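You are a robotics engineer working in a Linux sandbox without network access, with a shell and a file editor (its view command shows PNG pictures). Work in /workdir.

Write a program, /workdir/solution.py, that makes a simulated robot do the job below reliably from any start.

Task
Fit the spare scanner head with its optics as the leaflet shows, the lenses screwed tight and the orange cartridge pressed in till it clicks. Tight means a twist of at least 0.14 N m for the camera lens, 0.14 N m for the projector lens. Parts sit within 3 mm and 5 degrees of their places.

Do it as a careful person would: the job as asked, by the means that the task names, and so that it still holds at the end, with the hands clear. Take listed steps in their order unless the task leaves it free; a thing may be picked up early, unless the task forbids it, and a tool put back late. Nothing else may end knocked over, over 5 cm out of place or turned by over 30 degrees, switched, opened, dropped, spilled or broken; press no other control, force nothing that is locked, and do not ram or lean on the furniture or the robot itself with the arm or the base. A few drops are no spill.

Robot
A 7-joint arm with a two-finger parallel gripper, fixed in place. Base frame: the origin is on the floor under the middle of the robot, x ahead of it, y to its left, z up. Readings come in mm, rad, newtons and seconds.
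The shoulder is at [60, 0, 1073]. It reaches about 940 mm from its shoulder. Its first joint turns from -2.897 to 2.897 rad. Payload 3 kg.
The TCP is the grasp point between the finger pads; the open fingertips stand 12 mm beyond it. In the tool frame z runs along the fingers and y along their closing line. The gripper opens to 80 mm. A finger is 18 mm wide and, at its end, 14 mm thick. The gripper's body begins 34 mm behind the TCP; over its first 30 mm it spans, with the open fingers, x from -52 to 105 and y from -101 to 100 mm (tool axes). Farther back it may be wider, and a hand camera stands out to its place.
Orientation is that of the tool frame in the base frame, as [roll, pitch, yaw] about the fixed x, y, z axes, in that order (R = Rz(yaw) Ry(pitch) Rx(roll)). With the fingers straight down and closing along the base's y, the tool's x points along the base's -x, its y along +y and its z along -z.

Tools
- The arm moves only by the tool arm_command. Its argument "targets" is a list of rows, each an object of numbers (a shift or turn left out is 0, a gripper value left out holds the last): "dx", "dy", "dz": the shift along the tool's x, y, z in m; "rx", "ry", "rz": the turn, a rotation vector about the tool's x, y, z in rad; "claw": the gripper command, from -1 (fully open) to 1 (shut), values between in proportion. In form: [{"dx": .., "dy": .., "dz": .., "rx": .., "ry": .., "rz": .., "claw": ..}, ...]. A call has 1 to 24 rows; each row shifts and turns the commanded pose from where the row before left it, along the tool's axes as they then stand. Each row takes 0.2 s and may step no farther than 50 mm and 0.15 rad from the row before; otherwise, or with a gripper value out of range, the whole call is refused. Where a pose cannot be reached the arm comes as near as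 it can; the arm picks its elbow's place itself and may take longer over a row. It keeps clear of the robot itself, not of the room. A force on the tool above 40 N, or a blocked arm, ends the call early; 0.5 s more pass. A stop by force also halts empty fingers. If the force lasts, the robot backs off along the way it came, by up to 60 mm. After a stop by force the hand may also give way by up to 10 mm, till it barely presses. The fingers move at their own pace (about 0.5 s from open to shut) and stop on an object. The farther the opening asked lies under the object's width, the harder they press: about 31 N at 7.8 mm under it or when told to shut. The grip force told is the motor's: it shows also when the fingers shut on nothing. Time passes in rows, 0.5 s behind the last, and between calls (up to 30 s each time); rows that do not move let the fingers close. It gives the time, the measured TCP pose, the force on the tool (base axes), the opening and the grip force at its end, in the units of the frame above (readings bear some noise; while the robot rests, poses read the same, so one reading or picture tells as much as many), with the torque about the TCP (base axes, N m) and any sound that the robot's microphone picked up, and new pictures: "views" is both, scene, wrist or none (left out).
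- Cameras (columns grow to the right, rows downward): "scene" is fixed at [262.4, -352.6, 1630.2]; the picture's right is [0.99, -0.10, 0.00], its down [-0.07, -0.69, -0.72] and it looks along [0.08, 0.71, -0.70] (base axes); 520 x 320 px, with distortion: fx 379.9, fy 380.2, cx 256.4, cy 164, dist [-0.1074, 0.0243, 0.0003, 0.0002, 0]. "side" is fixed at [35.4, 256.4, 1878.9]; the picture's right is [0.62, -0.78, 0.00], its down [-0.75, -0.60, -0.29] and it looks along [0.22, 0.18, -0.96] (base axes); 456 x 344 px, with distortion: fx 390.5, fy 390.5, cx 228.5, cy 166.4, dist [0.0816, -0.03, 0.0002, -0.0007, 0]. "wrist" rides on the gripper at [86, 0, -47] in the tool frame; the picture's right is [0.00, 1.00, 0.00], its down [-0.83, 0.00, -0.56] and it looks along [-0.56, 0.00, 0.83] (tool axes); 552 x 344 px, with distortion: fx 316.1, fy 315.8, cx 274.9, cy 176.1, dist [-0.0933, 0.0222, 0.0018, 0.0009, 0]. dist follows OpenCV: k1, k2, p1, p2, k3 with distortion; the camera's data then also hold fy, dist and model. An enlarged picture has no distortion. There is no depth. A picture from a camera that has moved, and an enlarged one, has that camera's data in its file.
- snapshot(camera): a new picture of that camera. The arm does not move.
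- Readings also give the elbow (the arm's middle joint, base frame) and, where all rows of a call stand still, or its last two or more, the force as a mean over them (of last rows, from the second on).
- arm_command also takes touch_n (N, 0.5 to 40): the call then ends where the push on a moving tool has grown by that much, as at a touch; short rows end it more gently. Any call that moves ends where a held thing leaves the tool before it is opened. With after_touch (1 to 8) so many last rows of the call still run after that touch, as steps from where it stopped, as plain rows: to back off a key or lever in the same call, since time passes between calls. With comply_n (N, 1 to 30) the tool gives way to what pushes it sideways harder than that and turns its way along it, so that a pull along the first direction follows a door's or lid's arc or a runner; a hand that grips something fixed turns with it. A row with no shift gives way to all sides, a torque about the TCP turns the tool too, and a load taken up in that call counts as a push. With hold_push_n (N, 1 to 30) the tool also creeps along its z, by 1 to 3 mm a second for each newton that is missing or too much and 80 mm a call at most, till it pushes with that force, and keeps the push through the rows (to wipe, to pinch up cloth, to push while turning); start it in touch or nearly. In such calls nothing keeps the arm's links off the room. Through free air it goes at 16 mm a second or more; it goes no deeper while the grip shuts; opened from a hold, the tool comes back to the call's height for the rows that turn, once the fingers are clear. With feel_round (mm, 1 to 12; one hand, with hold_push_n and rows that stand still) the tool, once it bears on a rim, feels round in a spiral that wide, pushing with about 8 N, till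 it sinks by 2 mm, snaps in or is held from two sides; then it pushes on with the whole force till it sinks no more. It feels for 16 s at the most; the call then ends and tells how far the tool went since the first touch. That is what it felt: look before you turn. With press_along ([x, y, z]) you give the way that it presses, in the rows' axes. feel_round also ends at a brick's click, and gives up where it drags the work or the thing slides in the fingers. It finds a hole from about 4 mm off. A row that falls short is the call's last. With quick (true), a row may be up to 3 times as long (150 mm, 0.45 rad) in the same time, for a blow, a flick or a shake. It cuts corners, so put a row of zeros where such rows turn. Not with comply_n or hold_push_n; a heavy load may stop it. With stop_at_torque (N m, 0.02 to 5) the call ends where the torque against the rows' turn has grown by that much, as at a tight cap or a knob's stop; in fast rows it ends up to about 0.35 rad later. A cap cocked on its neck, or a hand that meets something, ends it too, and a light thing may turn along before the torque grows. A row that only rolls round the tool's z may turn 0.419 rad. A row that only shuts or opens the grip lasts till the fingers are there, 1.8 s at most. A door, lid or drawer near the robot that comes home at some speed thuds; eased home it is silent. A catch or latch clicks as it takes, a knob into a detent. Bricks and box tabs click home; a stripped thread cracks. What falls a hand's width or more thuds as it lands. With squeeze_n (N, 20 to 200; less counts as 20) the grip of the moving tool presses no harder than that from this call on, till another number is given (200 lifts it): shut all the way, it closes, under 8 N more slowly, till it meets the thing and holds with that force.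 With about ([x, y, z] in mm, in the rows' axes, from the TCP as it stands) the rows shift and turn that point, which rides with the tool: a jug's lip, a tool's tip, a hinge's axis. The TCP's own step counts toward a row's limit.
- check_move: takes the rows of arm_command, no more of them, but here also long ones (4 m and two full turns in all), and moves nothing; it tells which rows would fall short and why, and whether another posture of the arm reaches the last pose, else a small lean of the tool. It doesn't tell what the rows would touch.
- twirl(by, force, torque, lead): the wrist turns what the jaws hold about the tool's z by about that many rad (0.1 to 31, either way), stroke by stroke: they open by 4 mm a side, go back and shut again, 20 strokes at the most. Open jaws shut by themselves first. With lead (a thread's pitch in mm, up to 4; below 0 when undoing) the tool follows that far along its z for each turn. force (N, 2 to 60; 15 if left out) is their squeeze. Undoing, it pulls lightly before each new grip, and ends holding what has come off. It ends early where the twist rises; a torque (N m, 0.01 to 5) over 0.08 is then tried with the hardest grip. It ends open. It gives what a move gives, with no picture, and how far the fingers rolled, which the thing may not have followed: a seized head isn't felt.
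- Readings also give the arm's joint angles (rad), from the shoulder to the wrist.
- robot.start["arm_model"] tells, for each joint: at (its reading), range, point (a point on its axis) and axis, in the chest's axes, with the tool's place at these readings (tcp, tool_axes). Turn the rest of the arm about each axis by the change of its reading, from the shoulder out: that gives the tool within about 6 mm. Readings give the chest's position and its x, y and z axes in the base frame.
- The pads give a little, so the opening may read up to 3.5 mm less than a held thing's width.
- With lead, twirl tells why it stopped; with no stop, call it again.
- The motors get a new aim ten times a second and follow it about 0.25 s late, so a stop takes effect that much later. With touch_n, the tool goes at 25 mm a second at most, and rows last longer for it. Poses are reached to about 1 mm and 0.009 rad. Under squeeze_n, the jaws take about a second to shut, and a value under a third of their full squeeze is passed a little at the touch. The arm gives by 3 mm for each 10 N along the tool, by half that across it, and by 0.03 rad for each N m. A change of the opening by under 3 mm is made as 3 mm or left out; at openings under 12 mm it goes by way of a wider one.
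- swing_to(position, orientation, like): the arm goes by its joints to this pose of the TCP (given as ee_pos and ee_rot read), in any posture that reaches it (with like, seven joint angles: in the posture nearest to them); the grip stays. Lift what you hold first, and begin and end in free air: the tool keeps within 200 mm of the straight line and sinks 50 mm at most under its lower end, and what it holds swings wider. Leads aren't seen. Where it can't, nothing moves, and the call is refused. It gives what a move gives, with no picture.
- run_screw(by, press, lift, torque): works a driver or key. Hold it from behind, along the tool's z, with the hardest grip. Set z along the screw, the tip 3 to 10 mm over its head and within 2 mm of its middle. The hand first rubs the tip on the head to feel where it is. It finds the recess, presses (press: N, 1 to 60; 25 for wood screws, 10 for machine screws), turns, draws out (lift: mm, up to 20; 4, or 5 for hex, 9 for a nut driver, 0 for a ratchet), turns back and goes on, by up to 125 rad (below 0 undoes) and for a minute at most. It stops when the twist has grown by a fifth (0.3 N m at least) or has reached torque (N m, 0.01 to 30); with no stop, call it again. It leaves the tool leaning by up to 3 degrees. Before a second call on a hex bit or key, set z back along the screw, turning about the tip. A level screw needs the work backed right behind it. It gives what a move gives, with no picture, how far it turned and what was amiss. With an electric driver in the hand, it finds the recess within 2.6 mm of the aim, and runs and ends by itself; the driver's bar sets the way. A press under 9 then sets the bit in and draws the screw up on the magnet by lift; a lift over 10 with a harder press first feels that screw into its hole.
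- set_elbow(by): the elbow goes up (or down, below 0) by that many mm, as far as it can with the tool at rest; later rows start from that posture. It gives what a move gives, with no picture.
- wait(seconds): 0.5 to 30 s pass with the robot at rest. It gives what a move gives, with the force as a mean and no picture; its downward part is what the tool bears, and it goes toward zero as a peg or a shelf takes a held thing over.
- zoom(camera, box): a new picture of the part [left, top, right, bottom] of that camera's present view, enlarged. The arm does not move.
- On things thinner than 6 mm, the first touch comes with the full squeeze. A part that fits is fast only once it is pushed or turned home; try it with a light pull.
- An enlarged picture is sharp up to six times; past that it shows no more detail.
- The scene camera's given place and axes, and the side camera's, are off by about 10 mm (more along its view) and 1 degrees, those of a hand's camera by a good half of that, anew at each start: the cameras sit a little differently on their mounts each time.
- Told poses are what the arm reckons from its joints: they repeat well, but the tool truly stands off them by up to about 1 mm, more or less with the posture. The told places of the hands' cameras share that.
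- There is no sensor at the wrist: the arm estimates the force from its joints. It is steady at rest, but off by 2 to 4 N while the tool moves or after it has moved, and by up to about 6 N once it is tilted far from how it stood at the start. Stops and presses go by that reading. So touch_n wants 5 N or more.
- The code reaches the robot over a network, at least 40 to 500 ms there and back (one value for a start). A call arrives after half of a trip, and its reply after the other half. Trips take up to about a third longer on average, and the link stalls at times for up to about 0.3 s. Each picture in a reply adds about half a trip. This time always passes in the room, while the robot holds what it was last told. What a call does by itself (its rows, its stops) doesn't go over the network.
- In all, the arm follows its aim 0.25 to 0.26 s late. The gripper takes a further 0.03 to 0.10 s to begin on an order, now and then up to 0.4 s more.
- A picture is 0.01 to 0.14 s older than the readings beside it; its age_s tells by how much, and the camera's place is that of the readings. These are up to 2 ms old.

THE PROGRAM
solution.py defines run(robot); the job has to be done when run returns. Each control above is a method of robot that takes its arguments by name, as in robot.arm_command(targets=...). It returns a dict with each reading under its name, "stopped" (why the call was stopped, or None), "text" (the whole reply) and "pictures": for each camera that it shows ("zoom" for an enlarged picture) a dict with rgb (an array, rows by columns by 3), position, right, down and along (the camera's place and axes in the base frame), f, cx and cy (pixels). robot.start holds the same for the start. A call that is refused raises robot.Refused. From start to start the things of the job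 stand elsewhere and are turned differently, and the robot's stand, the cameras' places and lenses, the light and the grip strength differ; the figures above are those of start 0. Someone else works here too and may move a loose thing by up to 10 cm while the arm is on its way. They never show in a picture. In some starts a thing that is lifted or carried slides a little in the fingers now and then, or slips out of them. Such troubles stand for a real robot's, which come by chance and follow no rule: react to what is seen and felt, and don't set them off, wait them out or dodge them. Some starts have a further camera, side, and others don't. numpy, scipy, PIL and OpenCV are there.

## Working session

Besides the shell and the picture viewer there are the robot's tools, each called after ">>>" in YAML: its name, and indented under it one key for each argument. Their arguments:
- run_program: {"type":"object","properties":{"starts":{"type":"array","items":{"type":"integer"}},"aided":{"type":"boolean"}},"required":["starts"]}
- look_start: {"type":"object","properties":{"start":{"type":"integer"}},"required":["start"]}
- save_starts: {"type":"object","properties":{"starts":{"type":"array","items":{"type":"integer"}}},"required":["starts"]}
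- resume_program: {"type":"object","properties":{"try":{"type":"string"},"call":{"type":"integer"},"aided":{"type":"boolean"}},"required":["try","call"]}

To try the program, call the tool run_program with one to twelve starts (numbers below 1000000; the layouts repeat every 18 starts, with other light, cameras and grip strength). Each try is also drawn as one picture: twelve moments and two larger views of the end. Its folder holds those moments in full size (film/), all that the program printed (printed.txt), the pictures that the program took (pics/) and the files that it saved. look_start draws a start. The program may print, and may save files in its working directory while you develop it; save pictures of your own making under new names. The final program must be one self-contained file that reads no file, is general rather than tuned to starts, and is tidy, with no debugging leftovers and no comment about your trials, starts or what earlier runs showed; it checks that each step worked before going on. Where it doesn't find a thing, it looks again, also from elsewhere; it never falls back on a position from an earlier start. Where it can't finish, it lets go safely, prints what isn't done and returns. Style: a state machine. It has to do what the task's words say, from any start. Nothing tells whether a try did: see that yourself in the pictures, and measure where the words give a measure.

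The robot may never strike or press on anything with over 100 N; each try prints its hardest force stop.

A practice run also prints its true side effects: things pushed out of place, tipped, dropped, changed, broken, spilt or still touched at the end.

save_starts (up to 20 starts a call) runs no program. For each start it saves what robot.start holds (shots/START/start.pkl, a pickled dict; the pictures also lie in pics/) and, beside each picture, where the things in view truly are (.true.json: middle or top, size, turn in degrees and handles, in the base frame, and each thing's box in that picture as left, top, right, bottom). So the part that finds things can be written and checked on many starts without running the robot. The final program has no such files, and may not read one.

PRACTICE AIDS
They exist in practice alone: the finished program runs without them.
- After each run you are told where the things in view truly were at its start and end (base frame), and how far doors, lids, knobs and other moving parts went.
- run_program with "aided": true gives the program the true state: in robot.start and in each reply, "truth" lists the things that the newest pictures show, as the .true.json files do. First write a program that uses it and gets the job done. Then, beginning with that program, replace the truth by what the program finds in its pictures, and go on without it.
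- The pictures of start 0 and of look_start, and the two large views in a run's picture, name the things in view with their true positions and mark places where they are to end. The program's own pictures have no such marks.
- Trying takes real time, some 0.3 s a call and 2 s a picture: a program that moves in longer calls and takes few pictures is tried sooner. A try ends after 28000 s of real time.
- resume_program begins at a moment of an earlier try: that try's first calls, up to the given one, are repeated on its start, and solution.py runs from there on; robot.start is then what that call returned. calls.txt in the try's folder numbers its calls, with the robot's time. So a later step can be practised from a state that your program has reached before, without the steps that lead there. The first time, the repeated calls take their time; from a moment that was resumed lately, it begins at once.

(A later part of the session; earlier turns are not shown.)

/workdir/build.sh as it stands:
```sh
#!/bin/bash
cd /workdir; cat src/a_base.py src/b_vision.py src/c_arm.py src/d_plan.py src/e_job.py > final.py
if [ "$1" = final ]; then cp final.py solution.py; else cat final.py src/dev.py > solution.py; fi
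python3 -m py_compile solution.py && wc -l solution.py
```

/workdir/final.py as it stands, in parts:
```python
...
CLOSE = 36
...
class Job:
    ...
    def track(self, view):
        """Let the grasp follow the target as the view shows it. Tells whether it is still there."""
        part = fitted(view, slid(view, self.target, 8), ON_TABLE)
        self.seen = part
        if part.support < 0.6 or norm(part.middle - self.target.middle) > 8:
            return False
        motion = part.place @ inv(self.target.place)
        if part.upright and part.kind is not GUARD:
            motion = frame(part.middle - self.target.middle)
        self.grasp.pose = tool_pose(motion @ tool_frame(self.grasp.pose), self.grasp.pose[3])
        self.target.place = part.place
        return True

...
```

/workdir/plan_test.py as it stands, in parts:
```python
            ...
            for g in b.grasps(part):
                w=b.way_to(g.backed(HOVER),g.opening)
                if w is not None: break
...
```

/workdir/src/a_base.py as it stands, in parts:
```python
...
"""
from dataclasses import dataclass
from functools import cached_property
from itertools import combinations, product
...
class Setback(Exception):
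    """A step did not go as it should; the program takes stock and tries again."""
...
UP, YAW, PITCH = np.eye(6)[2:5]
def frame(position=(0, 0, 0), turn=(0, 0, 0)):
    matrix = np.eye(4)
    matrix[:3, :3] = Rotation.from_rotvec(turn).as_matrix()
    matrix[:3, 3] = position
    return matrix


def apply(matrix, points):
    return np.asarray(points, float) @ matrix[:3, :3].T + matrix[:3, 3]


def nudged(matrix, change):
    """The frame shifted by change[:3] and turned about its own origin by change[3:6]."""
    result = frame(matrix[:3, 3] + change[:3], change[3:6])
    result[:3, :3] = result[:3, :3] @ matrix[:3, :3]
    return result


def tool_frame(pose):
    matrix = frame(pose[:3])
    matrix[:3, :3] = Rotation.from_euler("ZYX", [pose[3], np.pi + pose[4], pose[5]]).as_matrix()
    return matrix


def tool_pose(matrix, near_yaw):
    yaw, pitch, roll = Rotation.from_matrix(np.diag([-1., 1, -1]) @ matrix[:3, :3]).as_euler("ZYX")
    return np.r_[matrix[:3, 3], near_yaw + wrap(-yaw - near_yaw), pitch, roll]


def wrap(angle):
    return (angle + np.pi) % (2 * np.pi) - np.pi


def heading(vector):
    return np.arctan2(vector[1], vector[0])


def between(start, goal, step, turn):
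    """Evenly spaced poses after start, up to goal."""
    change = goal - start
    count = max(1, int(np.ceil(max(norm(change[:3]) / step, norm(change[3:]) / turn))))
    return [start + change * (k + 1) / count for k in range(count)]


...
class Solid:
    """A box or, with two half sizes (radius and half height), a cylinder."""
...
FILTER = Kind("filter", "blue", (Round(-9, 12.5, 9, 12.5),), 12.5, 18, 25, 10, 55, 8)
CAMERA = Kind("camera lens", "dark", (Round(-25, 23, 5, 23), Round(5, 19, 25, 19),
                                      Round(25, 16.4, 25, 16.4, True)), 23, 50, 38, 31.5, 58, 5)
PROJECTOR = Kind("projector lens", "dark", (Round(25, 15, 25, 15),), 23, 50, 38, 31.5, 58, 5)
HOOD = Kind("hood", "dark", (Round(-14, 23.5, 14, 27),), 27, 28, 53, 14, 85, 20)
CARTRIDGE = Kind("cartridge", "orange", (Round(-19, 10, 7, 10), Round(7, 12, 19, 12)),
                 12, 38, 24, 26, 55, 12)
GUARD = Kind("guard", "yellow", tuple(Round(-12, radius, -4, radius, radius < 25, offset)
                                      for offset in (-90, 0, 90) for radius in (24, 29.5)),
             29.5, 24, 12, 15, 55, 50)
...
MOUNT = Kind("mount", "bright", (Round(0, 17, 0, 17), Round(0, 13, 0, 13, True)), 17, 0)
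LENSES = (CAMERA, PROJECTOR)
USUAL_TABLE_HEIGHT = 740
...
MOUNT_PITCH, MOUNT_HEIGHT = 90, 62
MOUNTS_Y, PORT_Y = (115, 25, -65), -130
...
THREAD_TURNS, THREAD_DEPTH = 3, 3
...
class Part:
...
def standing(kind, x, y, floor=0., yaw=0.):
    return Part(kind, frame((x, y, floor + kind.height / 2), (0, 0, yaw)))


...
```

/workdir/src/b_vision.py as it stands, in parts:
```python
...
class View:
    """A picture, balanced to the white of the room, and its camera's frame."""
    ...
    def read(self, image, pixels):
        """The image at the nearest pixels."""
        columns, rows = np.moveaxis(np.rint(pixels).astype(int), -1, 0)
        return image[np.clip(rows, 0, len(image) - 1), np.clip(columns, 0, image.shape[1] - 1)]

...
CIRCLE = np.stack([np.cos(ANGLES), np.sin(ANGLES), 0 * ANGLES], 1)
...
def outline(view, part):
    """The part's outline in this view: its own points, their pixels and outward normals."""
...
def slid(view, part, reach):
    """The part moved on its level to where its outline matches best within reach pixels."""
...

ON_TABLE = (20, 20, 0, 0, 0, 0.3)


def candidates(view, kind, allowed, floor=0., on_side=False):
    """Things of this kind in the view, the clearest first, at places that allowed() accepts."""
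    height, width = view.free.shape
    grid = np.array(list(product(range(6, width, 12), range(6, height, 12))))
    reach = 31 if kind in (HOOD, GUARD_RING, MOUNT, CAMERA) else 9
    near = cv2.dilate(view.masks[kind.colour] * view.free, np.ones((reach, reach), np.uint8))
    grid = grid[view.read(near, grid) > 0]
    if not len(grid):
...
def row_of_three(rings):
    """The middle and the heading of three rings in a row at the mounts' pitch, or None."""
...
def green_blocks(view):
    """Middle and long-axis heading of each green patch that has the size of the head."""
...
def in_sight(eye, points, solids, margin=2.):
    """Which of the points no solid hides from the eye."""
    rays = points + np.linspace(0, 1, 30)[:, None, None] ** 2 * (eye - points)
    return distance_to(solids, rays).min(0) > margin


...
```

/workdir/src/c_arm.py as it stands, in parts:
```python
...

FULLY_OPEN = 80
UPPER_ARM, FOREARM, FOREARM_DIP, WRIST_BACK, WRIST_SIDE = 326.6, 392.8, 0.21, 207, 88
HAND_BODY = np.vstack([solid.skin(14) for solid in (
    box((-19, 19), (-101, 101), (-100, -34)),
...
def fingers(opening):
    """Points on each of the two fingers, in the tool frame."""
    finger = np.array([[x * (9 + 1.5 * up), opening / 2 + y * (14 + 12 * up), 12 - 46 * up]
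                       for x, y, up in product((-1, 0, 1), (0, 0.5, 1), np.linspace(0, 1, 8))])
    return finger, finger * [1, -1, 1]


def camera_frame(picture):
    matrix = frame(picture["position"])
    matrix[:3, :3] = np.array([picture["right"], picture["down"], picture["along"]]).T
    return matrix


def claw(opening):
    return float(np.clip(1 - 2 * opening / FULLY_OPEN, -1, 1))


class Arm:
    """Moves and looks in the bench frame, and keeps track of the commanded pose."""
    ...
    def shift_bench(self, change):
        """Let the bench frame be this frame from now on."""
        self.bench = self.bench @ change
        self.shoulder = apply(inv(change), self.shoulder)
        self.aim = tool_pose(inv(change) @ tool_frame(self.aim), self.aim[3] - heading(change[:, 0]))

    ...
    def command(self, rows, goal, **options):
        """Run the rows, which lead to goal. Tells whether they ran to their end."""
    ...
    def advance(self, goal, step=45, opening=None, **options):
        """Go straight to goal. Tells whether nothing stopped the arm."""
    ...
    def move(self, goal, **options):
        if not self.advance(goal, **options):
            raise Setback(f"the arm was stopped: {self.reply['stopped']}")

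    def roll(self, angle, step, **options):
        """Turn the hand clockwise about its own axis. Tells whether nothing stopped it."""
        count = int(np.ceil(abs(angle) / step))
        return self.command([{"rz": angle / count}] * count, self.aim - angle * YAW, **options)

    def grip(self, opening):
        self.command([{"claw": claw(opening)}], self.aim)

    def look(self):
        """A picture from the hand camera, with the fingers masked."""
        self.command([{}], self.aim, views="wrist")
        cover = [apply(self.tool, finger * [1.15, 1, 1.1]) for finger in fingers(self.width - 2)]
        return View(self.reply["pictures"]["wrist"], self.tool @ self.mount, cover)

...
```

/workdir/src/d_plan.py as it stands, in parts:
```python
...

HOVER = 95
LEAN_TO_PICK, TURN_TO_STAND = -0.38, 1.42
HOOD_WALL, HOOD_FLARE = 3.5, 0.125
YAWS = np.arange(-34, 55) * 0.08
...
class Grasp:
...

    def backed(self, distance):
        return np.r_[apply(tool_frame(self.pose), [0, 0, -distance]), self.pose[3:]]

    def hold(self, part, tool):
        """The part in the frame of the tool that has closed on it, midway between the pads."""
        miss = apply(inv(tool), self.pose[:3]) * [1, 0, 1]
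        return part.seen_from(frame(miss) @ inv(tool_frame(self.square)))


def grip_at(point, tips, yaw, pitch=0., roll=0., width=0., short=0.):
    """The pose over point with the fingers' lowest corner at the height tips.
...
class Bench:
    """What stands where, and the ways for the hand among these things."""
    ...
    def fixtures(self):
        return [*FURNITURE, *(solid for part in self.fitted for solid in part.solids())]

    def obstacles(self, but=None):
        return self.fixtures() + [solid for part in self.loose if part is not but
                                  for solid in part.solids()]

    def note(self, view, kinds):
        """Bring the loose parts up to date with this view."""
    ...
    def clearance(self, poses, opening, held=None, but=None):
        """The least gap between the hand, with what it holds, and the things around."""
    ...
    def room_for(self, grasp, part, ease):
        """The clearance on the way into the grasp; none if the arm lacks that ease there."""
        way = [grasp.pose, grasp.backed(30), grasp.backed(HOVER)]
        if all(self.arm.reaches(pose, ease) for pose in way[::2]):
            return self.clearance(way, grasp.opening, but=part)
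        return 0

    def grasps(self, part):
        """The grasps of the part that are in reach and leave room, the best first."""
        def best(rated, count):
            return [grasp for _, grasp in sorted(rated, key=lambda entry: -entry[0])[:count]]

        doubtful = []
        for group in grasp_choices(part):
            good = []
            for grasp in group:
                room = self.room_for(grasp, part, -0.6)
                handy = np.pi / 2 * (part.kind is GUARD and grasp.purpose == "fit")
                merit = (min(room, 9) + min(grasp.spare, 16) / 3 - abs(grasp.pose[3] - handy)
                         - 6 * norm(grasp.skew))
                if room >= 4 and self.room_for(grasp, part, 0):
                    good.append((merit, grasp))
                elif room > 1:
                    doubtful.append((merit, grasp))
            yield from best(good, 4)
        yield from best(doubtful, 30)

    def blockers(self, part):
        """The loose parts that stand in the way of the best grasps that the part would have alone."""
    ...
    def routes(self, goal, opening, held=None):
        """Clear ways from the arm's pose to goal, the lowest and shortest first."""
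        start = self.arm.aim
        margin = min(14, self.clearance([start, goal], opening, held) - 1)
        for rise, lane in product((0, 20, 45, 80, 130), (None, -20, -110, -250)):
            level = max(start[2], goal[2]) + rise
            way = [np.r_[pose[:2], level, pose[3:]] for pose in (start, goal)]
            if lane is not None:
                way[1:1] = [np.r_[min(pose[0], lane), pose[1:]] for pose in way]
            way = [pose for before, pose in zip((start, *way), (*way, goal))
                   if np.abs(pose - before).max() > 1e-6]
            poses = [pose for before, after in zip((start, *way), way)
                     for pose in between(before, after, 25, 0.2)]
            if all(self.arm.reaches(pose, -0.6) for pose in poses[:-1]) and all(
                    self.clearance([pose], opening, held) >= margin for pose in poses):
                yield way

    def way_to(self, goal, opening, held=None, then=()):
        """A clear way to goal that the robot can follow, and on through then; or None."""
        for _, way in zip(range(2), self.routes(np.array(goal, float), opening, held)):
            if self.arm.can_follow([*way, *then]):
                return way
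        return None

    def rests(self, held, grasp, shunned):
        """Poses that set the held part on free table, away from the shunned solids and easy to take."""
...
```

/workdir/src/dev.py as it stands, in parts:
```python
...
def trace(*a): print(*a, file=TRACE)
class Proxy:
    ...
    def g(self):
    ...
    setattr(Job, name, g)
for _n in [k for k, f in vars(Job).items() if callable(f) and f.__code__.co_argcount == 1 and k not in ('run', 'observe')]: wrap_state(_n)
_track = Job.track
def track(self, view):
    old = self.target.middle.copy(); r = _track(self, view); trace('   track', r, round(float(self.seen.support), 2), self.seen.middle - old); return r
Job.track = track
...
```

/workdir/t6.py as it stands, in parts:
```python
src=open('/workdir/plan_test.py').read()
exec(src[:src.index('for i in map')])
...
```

```bash
cd /workdir && cp -r src src_v2 && python3 - <<'EOF'
import re
def sub(path, old, new, count=1):
    s=open(path).read(); assert s.count(old)>=1, (path, old); open(path,'w').write(s.replace(old,new,count))

# ---- vision
sub('src/b_vision.py','''ON_TABLE = (20, 20, 0, 0, 0, 0.3)
''','''ON_TABLE = (20, 20, 0, 0, 0, 0.3)
IN_SEAT = (0.6, 0.6, 1.5, 0.04, 0.04, 0.005)


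def at_seat(view, seat):
    """The part that belongs in this seat, at the height over it that suits the view best."""
    fits = [fitted(view, Part(seat.kind, nudged(seat.place, rise * UP)), IN_SEAT)
            for rise in range(0, 19, 3)]
    return max(fits, key=lambda part: part.support - 0.01 * abs(part.middle[2] - seat.middle[2]))
''')

# ---- arm
sub('src/c_arm.py','''def claw(opening):''','''def backed(pose, distance):
    """The pose drawn back along the fingers."""
    return np.r_[apply(tool_frame(pose), [0, 0, -distance]), pose[3:]]


def claw(opening):''')
sub('src/c_arm.py','''FULLY_OPEN = 80
''','''FULLY_OPEN = 80
TOUCH = 8
''')
sub('src/c_arm.py','''    def roll(self, angle''','''    def feel(self, goal, near=0.):
        """Go toward goal till something is in the way. Tells whether the hand came near enough.

        The force reading can feign a light touch, so an early stop is tried again more firmly.
        """
        return any(self.advance(goal, step=4, touch_n=force) or norm((self.pose - goal)[:3]) < near
                   for force in (TOUCH, TOUCH + 5))

    def roll(self, angle''')

# ---- plan
sub('src/d_plan.py','HOVER = 95\n','HOVER, CLOSE = 95, 36\n')
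sub('src/d_plan.py','HOOD_WALL, HOOD_FLARE = 3.5, 0.125','HOOD_WALL, HOOD_FLARE = 6, 0.125')
sub('src/d_plan.py','''    def backed(self, distance):
        return np.r_[apply(tool_frame(self.pose), [0, 0, -distance]), self.pose[3:]]

''','')
s=open('src/d_plan.py').read()
s=re.sub(r'grasp\.backed\(', 'backed(grasp.pose, ', s); open('src/d_plan.py','w').write(s)
sub('src/d_plan.py','''                if room >= 4 and self.room_for(grasp, part, 0):
''','''                if room > 1:
                    merit += 5 * self.sight_of(part, backed(grasp.pose, CLOSE))
                if room >= 4 and self.room_for(grasp, part, 0):
''')
sub('src/d_plan.py','''    def grasps(self, part):''','''    def sight_of(self, part, pose):
        """The share of the part that nothing hides from the hand camera at this pose."""
        eye = (tool_frame(pose) @ self.arm.mount)[:3, 3]
        around = apply(part.place, CIRCLE[::8] * part.kind.radius / 2)
        return in_sight(eye, around, self.obstacles(part)).mean()

    def grasps(self, part):''')
sub('src/d_plan.py','''        margin = min(14, self.clearance([start, goal], opening, held) - 1)
        for rise, lane in product((0, 20, 45, 80, 130), (None, -20, -110, -250)):
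''','''        at_ends = self.clearance([start, goal], opening, held)
        margins = sorted({min(margin, at_ends - 1) for margin in (14, 4)}, reverse=True)
        for margin, rise, lane in product(margins, (0, 20, 45, 80, 130), (None, -20, -110, -250)):
''')
EOF
cat > src/e_job.py <<'EOF'


# ---------------------------------------------------------------- the job

STEPS = (*((FILTER, y) for y in MOUNTS_Y),
         *zip((CAMERA, PROJECTOR, CAMERA), MOUNTS_Y),
         (GUARD, MOUNTS_Y[1]),
         *((HOOD, y) for y in MOUNTS_Y),
         (CARTRIDGE, PORT_Y))
CALIBRATION_POSES = ((-30, 25, 180, 0, 0, 0), (-20, 60, 150, 0.9, 0, 0), (-20, 50, 140, 0, 0, -0.3),
                     (-25, 25, 140, 0, 0.4, 0), (-10, 25, 112, 0, 0, 0), (-50, 25, 150, 0, -0.25, 0),
                     (-20, 0, 140, 0, 0, 0.3), (-20, -10, 150, -0.9, 0, 0))
SURVEY_POSES = ((-105, -300, 270, 0, 0.15, 0), (-105, 0, 270, 0, 0.15, 0), (-105, 300, 270, 0, 0.15, 0))
SEARCH_POSES = ((-60, 400, 230, 0.3, 0, 0), (-30, 250, 230, -0.5, 0, 0), (-150, 130, 230, 0, 0.2, 0),
                (-150, -130, 230, 0, 0.2, 0), (-30, -250, 230, 0.5, 0, 0), (-60, -400, 230, -0.3, 0, 0))
SEAT_VIEWS = ((-50, 0, 85, 0, -0.25, 0), (-35, -25, 85, 0.6, -0.1, 0))
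PARK_POSE = (-110, 0, 260, 0, 0, 0)
STROKE = 2.4
GUARD_LEAN = 0.08
MOST_SETBACKS, MOST_APPROACHES = 6, 24


class Job:
    """The state machine: each state is a method that returns the next state."""

    def __init__(self, robot):
        self.arm = Arm(robot)
        self.bench = Bench(self.arm)
        self.calibrated = False
        self.target = None      # the loose part that the hand is after
        self.grasp = None
        self.held = None        # the part in the hand, in the tool frame
        self.goal = None        # the tool pose that seats the held part
        self.setbacks = 0       # this and the next two start afresh with each step
        self.tried = []         # the grasp poses that the hand has gone for
        self.shunned = []       # where nothing is to be set down

    def run(self):
        state = self.find_head
        while state:
            try:
                state = state()
            except (Setback, self.arm.robot.Refused) as setback:
                print(f"{state.__name__}: {setback}")
                self.setbacks += 1
                if state == self.give_up:
                    break
                state = self.recover if self.setbacks <= MOST_SETBACKS else self.give_up
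        left = STEPS[len(self.bench.fitted):]
        print("Not done: " + ", ".join(kind.name for kind, _ in left) if left else "The head is fitted.")

    @property
    def seat(self):
        kind, y = STEPS[len(self.bench.fitted)]
        return standing(kind, 0, y, kind.seat)

    @property
    def kind(self):
        return self.seat.kind

    @property
    def holding(self):
        return self.held is not None and self.arm.width > max(self.grasp.width - 6, 0.8)

    def observe(self):
        view = self.arm.look()
        self.bench.note(view, dict.fromkeys(kind for kind, _ in STEPS[len(self.bench.fitted):]))
        return view

    def follow(self, way, opening=None):
        for pose in way:
            self.arm.move(pose, opening=opening)

    def travel(self, goal):
        """Go to goal by a clear way, if there is one."""
        way = self.bench.way_to(goal, self.arm.width, self.held)
        self.follow(way or [])
        return way is not None

    def let_go(self, opening):
        self.arm.grip(opening)
        self.held = None

    # ---- taking stock

    def find_head(self):
        """Find the head from afar, then its mounts from above."""
        arm = self.arm
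        pictures = arm.robot.start["pictures"]
        if self.setbacks:
            pictures = {name: arm.robot.snapshot(camera=name)["pictures"][name] for name in pictures}
        blocks = sorted((block for picture in pictures.values()
                         for block in green_blocks(View(picture, camera_frame(picture)))),
                        key=lambda block: block[0])
        if not blocks:
            arm.move(arm.aim + 0.5 * YAW)
            raise Setback("the head is not in sight")
        _, middle, along = blocks[self.setbacks % len(blocks)]
        yaw = heading(middle) + wrap(2 * (along + np.pi / 2 - heading(middle))) / 2
        arm.shift_bench(inv(arm.bench) @ frame((*middle, USUAL_TABLE_HEIGHT), (0, 0, yaw)))
        self.follow([np.r_[-110, arm.aim[1], 260, arm.aim[3:]], (-90, MOUNTS_Y[1], 230, 0, 0, 0)])
        row = row_of_three(candidates(arm.look(), MOUNT, lambda spots: np.abs(spots[:, 0]) < 110,
                                      MOUNT_HEIGHT))
        if not row:
            raise Setback("the mounts are not in sight")
        arm.shift_bench(frame((*row[0][:2], 0), (0, 0, row[1] % np.pi - np.pi / 2))
                        @ frame((0, -MOUNTS_Y[1], 0)))
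        return self.calibrate

    def calibrate(self):
        shots = []
        for pose in CALIBRATION_POSES:
            self.arm.move(pose)
            shots.append((self.arm.look(), self.arm.tool))
        self.arm.calibrate(shots)
        self.arm.move(self.arm.aim + 60 * UP)
        self.calibrated, self.setbacks = True, 0
        return self.survey

    def survey(self):
        """Look over the whole table, and from more places while the next part is missing."""
        for count, pose in enumerate(SURVEY_POSES + SEARCH_POSES, 1):
            if self.travel(pose):
                self.observe()
            if count >= len(SURVEY_POSES) and any(part.kind is self.kind for part in self.bench.loose):
                return self.choose
        raise Setback(f"no {self.kind.name} is to be seen")

    # ---- picking up

    def choose(self):
        """Pick the part for the next step, or one that stands in its way, and go over it."""
        parts = sorted((part for part in self.bench.loose if part.kind is self.kind),
                       key=lambda part: norm(part.middle - self.arm.shoulder))
        if not parts:
            return self.survey
        if len(self.tried) > MOST_APPROACHES:
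            print(f"choose: the {self.kind.name} does not come to hand")
            return self.give_up
        if any(self.approach(part) for part in parts):
            return self.sight
        self.shunned.append(Solid(frame(parts[0].middle), (160, 100)))
        if any(self.approach(other) for other in dict.fromkeys(self.bench.blockers(parts[0]))):
            return self.sight
        raise Setback(f"the {self.kind.name} cannot be reached")

    def approach(self, part):
        """Go over the part with the fingers open, for a grasp that has not failed twice."""
        for grasp in self.bench.grasps(part):
            if sum(grasp.resembles(pose) for pose in self.tried) >= 2:
                continue
            way = self.bench.way_to(backed(grasp.pose, HOVER), max(grasp.opening, self.arm.width),
                                    then=[grasp.pose])
            if way is not None:
                self.target, self.grasp = part, grasp
                self.tried.append(grasp.pose)
                self.follow(way, grasp.opening)
                return True
        return False

    def track(self, view):
        """Let the grasp follow the target as the view shows it. Tells whether it may still be there."""
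        whole = len(outline(view, self.target)[0])
        view.screens = self.bench.obstacles()
        if view.read(view.free, outline(view, self.target)[1]).sum() < 0.3 * whole:
            return True
        part = fitted(view, slid(view, self.target, 8), ON_TABLE)
        if part.support < 0.6 or norm(part.middle - self.target.middle) > 8:
            return False
        motion = part.place @ inv(self.target.place)
        if part.upright and part.kind is not GUARD:
            motion = frame(part.middle - self.target.middle)
        self.grasp.pose = tool_pose(motion @ tool_frame(self.grasp.pose), self.grasp.pose[3])
        self.target.place = part.place
        return True

    def sight(self):
        """Measure the part from above and again from close by; if it has moved, plan anew."""
        arm, bench, grasp = self.arm, self.bench, self.grasp
        view = self.observe()
        bench.loose = [part for part in bench.loose if part.kind is not self.target.kind
                       or norm(part.middle - self.target.middle) > 8]
        if not self.track(view):
            return self.choose
        if bench.clearance([grasp.pose, backed(grasp.pose, 30)], grasp.opening) < 0.5:
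            bench.loose.append(self.target)
            return self.choose
        arm.move(backed(grasp.pose, CLOSE))
        if self.track(arm.look()):
            return self.take
        arm.move(backed(grasp.pose, HOVER))
        self.observe()
        return self.choose

    def take(self):
        arm, grasp = self.arm, self.grasp
        if not arm.feel(grasp.pose, near=1.5):
            raise Setback("something is in the way of the fingers")
        arm.grip(0)
        if not max(grasp.width - 5, 0.8) < arm.width < grasp.width + 2.5 + 30 * norm(grasp.skew):
            raise Setback(f"the fingers did not close on the {self.target.kind.name}")
        self.held = grasp.hold(self.target, arm.tool)
        arm.move(arm.aim + 40 * UP if grasp.purpose == "fit" else backed(grasp.pose, 25) + 20 * UP, step=20)
        return self.bring if grasp.purpose == "fit" and self.held.kind is self.kind else self.set_down

    def set_down(self):
        """Put the held part where, and the way round that, it is easy to take."""
        arm = self.arm
        for _, (pose, part) in zip(range(12), self.bench.rests(self.held, self.grasp, self.shunned)):
            way = self.bench.way_to(pose + 30 * UP, arm.width, self.held, then=[pose])
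            if way is not None:
                self.shunned.append(Solid(frame(part.middle), (5, 100)))
                self.follow(way)
                arm.look()
                if not arm.feel(pose - 4 * UP, near=9) or not self.holding:
                    raise Setback(f"the {part.kind.name} did not come down on the table")
                self.let_go(self.grasp.opening)
                self.bench.loose.append(part)
                arm.move(arm.aim + 50 * UP, step=25)
                return self.choose
        raise Setback(f"there is no free place for the {self.held.kind.name}")

    # ---- fitting

    def seated_pose(self, yaw):
        """The tool pose at which the held part sits in its seat.

        The guard goes in with the hand leaning a little away from the leaflet.
        """
        place = self.seat.place
        if self.kind is GUARD:
            pivot = frame((0, 0, GUARD.seat + 4))
            place = (frame((0, 0, GUARD.radius * GUARD_LEAN)) @ pivot
                     @ frame(turn=(0, -GUARD_LEAN, 0)) @ inv(pivot) @ place)
        tool = tool_frame([0, 0, 0, yaw, 0, 0])
        tool = frame(turn=np.cross(tool[:3, :3] @ self.held.axis, place[:3, 2])) @ tool
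        tool[:3, 3] = place[:3, 3] - tool[:3, :3] @ self.held.middle
        return tool_pose(tool, yaw)

    def bring(self):
        """Carry the part over its seat."""
        yaw = {GUARD: np.copysign(np.pi / 2, self.grasp.pose[3]), CARTRIDGE: 0.8,
               CAMERA: STROKE / 2, PROJECTOR: STROKE / 2}.get(self.kind, 0)
        self.goal = self.seated_pose(yaw)
        if not self.travel(self.goal + (self.kind.entry + 16) * UP):
            raise Setback(f"there is no way to the seat of the {self.kind.name}")
        self.arm.look()
        self.arm.sounds = ""
        return self.insert

    def insert(self):
        """Lower the part till it bears; where it has caught on a rim, feel for the way in."""
        arm = self.arm
        allowed = 4.5 if self.kind is CARTRIDGE else 2.5
        for _ in range(4):
            arm.advance(self.goal - 4 * UP, step=4, touch_n=TOUCH)
            if not self.holding:
                raise Setback(f"the {self.kind.name} slipped out of the fingers")
            if arm.pose[2] - self.goal[2] < allowed:
                self.let_go(self.grasp.width + 10)
                return self.fastening
            arm.command([{}] * 3, arm.aim, hold_push_n=12, feel_round=3)
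            self.goal[:2] = arm.pose[:2]
        raise Setback(f"the {self.kind.name} does not go in")

    @property
    def fastening(self):
        """The state that follows once the part is set in."""
        return self.screw if self.kind in LENSES else self.press if self.kind is CARTRIDGE else self.inspect

    def screw(self):
        """Turn the lens in, stroke by stroke, slowly toward the end, till it is tight."""
        arm, thread, turned = self.arm, THREAD_TURNS * 2 * np.pi, 0.
        while turned < thread + 4 * np.pi:
            sunk = THREAD_DEPTH * min(turned / thread, 1)
            arm.roll(arm.aim[3] - STROKE / 2, 0.4)
            arm.move(grip_at(self.seat.middle, self.kind.seat + self.kind.tips - sunk, STROKE / 2))
            arm.grip(0)
            if abs(arm.width - self.kind.width) > 4:
                raise Setback(f"the {self.kind.name} is not on its mount")
            start, idle, tight = arm.pose[3], arm.reply["ft_torque"][2], False
            if turned < thread - 1:
                free = arm.roll(min(STROKE, thread - 0.6 - turned), 0.4, stop_at_torque=0.45)
            else:
                free = arm.roll(STROKE - 0.1, 0.1, stop_at_torque=0.4)
            turned += start - arm.pose[3]
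            if not free and turned > thread - 0.5:
                arm.roll(0.12, 0.02)
                tight = arm.reply["ft_torque"][2] - idle > 0.3
            arm.grip(self.kind.width + 10)
            if tight:
                return self.next_step
        raise Setback(f"the {self.kind.name} does not come tight")

    def press(self):
        """Push on the cartridge's cap with the shut fingers till it clicks."""
        arm = self.arm
        home = grip_at(self.seat.middle, CARTRIDGE.seat + CARTRIDGE.height, arm.aim[3])
        arm.move(home + 15 * UP, step=25)
        arm.grip(0)
        arm.advance(home - 2 * UP, step=3, touch_n=TOUCH)
        for force in (24, 30):
            arm.command([{}] * 10, arm.aim, hold_push_n=force)
            if "snap" in arm.sounds or "click" in arm.sounds:
                return self.next_step
        raise Setback("the cartridge did not click")

    def inspect(self):
        """See that the part sits in its seat; take it again if it is perched over it."""
        seat = self.seat
        self.back_off()
        for offset in SEAT_VIEWS:
            if not self.travel(np.r_[seat.middle, 0, 0, 0] + offset):
                continue
            view = self.arm.look()
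            view.screens = self.bench.fixtures()
            part = at_seat(view, seat)
            self.seen = part
            if part.support > 0.35 and part.middle[2] - seat.middle[2] < 30:
                return self.next_step
        raise Setback(f"the {self.kind.name} is not in its seat")

    def next_step(self):
        self.back_off()
        self.bench.fitted.append(Part(self.kind, nudged(
            self.seat.place, -THREAD_DEPTH * (self.kind in LENSES) * UP)))
        self.setbacks, self.tried, self.shunned = 0, [], []
        return self.choose if len(self.bench.fitted) < len(STEPS) else self.park

    # ---- ending, and getting over a setback

    def back_off(self):
        """Draw a low hand back along its fingers, or straight up if that leaves more room."""
        arm = self.arm
        if arm.aim[2] < 140:
            arm.move(max((arm.aim + 60 * UP, backed(arm.aim, 60)), key=lambda pose: self.bench.clearance(
                between(arm.aim, pose, 30, 1), arm.width)), step=20)

    def recover(self):
        if not self.calibrated:
            return self.find_head
        if not self.holding:
            self.let_go(self.grasp.opening if self.grasp else FULLY_OPEN)
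        self.back_off()
        return self.set_down if self.holding else self.survey

    def give_up(self):
        """Put down what is held, if need be just where the hand is, and draw back."""
        if self.holding:
            with suppress(Setback):
                self.set_down()
        if self.holding:
            self.arm.feel(self.arm.aim * (1 - UP))
            self.let_go(self.grasp.opening)
        self.back_off()
        self.travel(PARK_POSE)

    def park(self):
        self.travel(PARK_POSE)
        self.arm.look()


def run(robot):
    Job(robot).run()
EOF
python3 - <<'EOF'
def sub(path, old, new, count=1):
    s=open(path).read(); assert s.count(old)>=1, (path, old); open(path,'w').write(s.replace(old,new,count))
sub('/workdir/src/a_base.py','from dataclasses import dataclass\n','from contextlib import suppress\nfrom dataclasses import dataclass\n')
sub('/workdir/src/d_plan.py','''    def hold(self, part, tool):''','''    def resembles(self, pose):
        return norm((self.pose - pose)[:3]) < 6 and norm((self.pose - pose)[3:]) < 0.35

    def hold(self, part, tool):''')
sub('/workdir/src/dev.py',"""r = _track(self, view); trace('   track', r, round(float(self.seen.support), 2), self.seen.middle - old); return r""",
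"""FITS.clear(); r = _track(self, view); trace('   track', r, *((round(float(FITS[-1].support), 2), FITS[-1].middle - old) if FITS else ('hidden',))); return r""")
sub('/workdir/src/dev.py',"_track = Job.track\n","""FITS = []; _fitted = fitted
def fitted(*a):
    FITS[:] = [_fitted(*a)]; return FITS[0]
_at_seat = at_seat
def at_seat(view, seat):
    p = _at_seat(view, seat); trace('   at_seat', p.kind.name, round(float(p.support), 2), p.middle - seat.middle, p.axis); return p
_track = Job.track
""")
sub('/workdir/src/dev.py',"not in ('run', 'observe')","not in ('run', 'observe', 'back_off')")
sub('/workdir/src/e_job.py',"            self.seen = part\n","")
sub('/workdir/plan_test.py',"g.backed(HOVER)","backed(g.pose,HOVER)")
EOF
./build.sh && grep -n "backed" src/*.py | head -30 && python3 plan_test.py 0 2 5 11 14
```

```text
1367 solution.py
src/c_arm.py:31:def backed(pose, distance):
src/d_plan.py:143:        way = [grasp.pose, backed(grasp.pose, 30), backed(grasp.pose, HOVER)]
src/d_plan.py:168:                    merit += 5 * self.sight_of(part, backed(grasp.pose, CLOSE))
src/d_plan.py:181:            hand = np.vstack([apply(tool_frame(backed(grasp.pose, distance)),
src/e_job.py:152:            way = self.bench.way_to(backed(grasp.pose, HOVER), max(grasp.opening, self.arm.width),
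src/e_job.py:185:        if bench.clearance([grasp.pose, backed(grasp.pose, 30)], grasp.opening) < 0.5:
src/e_job.py:188:        arm.move(backed(grasp.pose, CLOSE))
src/e_job.py:191:        arm.move(backed(grasp.pose, HOVER))
src/e_job.py:203:        arm.move(arm.aim + 40 * UP if grasp.purpose == "fit" else backed(grasp.pose, 25) + 20 * UP, step=20)
src/e_job.py:335:            arm.move(max((arm.aim + 60 * UP, backed(arm.aim, 60)), key=lambda pose: self.bench.clearance(
0
   16
   s
   filt[ 82. 478.] shift [ 0.  -0.2  0. ] w25+16 room 32  -> [  0. 400.] 0.0
   cart[-110. -283.] shift [0.28 0.   0.  ] w24+16 room 9  -> [ -90. -280.] -1.3
2
   16
   s
   filt[104. 320.] shift [2.56 0.4  0.  ] w25+16 room 16  -> [  0. 280.] 2.2
   hood[  28. -201.] shift [ 1.04 -0.38  0.  ] w53+16 room 5  -> [   0. -240.] 1.0
5
   14
   s
   hood[ 115. -265.] shift [ 1.28 -0.38  0.12] w6+16 room 9  -> [   0. -240.] 1.3
11
   17
   s
   filt[ 13. 448.] shift [ 0.  -0.2  0. ] w25+16 room 32  -> [  0. 400.] 0.0
   came[134. 262.] shift [2.32 0.92 0.  ] w38+16 room 6  -> [  0. 280.] 2.2
   hood[ 117. -301.] shift [ 0.64 -0.2   0.  ] w53+16 room 11  -> [   0. -240.] 0.6
14
   17
   s
   filt[148. 380.] shift [3.04 0.82 0.  ] w25+16 room 12  -> [  0. 320.] 1.9
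   hood[  86. -317.] shift [-1.04 -0.2   0.  ] w53+16 room 19  -> [   0. -320.] -1.0
   cart[-84. -36.] shift [-0.52 -0.3  -0.15] w38+16 room 9  -> [-150. -120.] 2.6
```

```bash
cd /workdir && sed -i 's/        count = int(np.ceil(abs(angle) \/ step))/        count = max(1, int(np.ceil(abs(angle) \/ step)))/' src/c_arm.py && ./build.sh
```

```text
1367 solution.py
```

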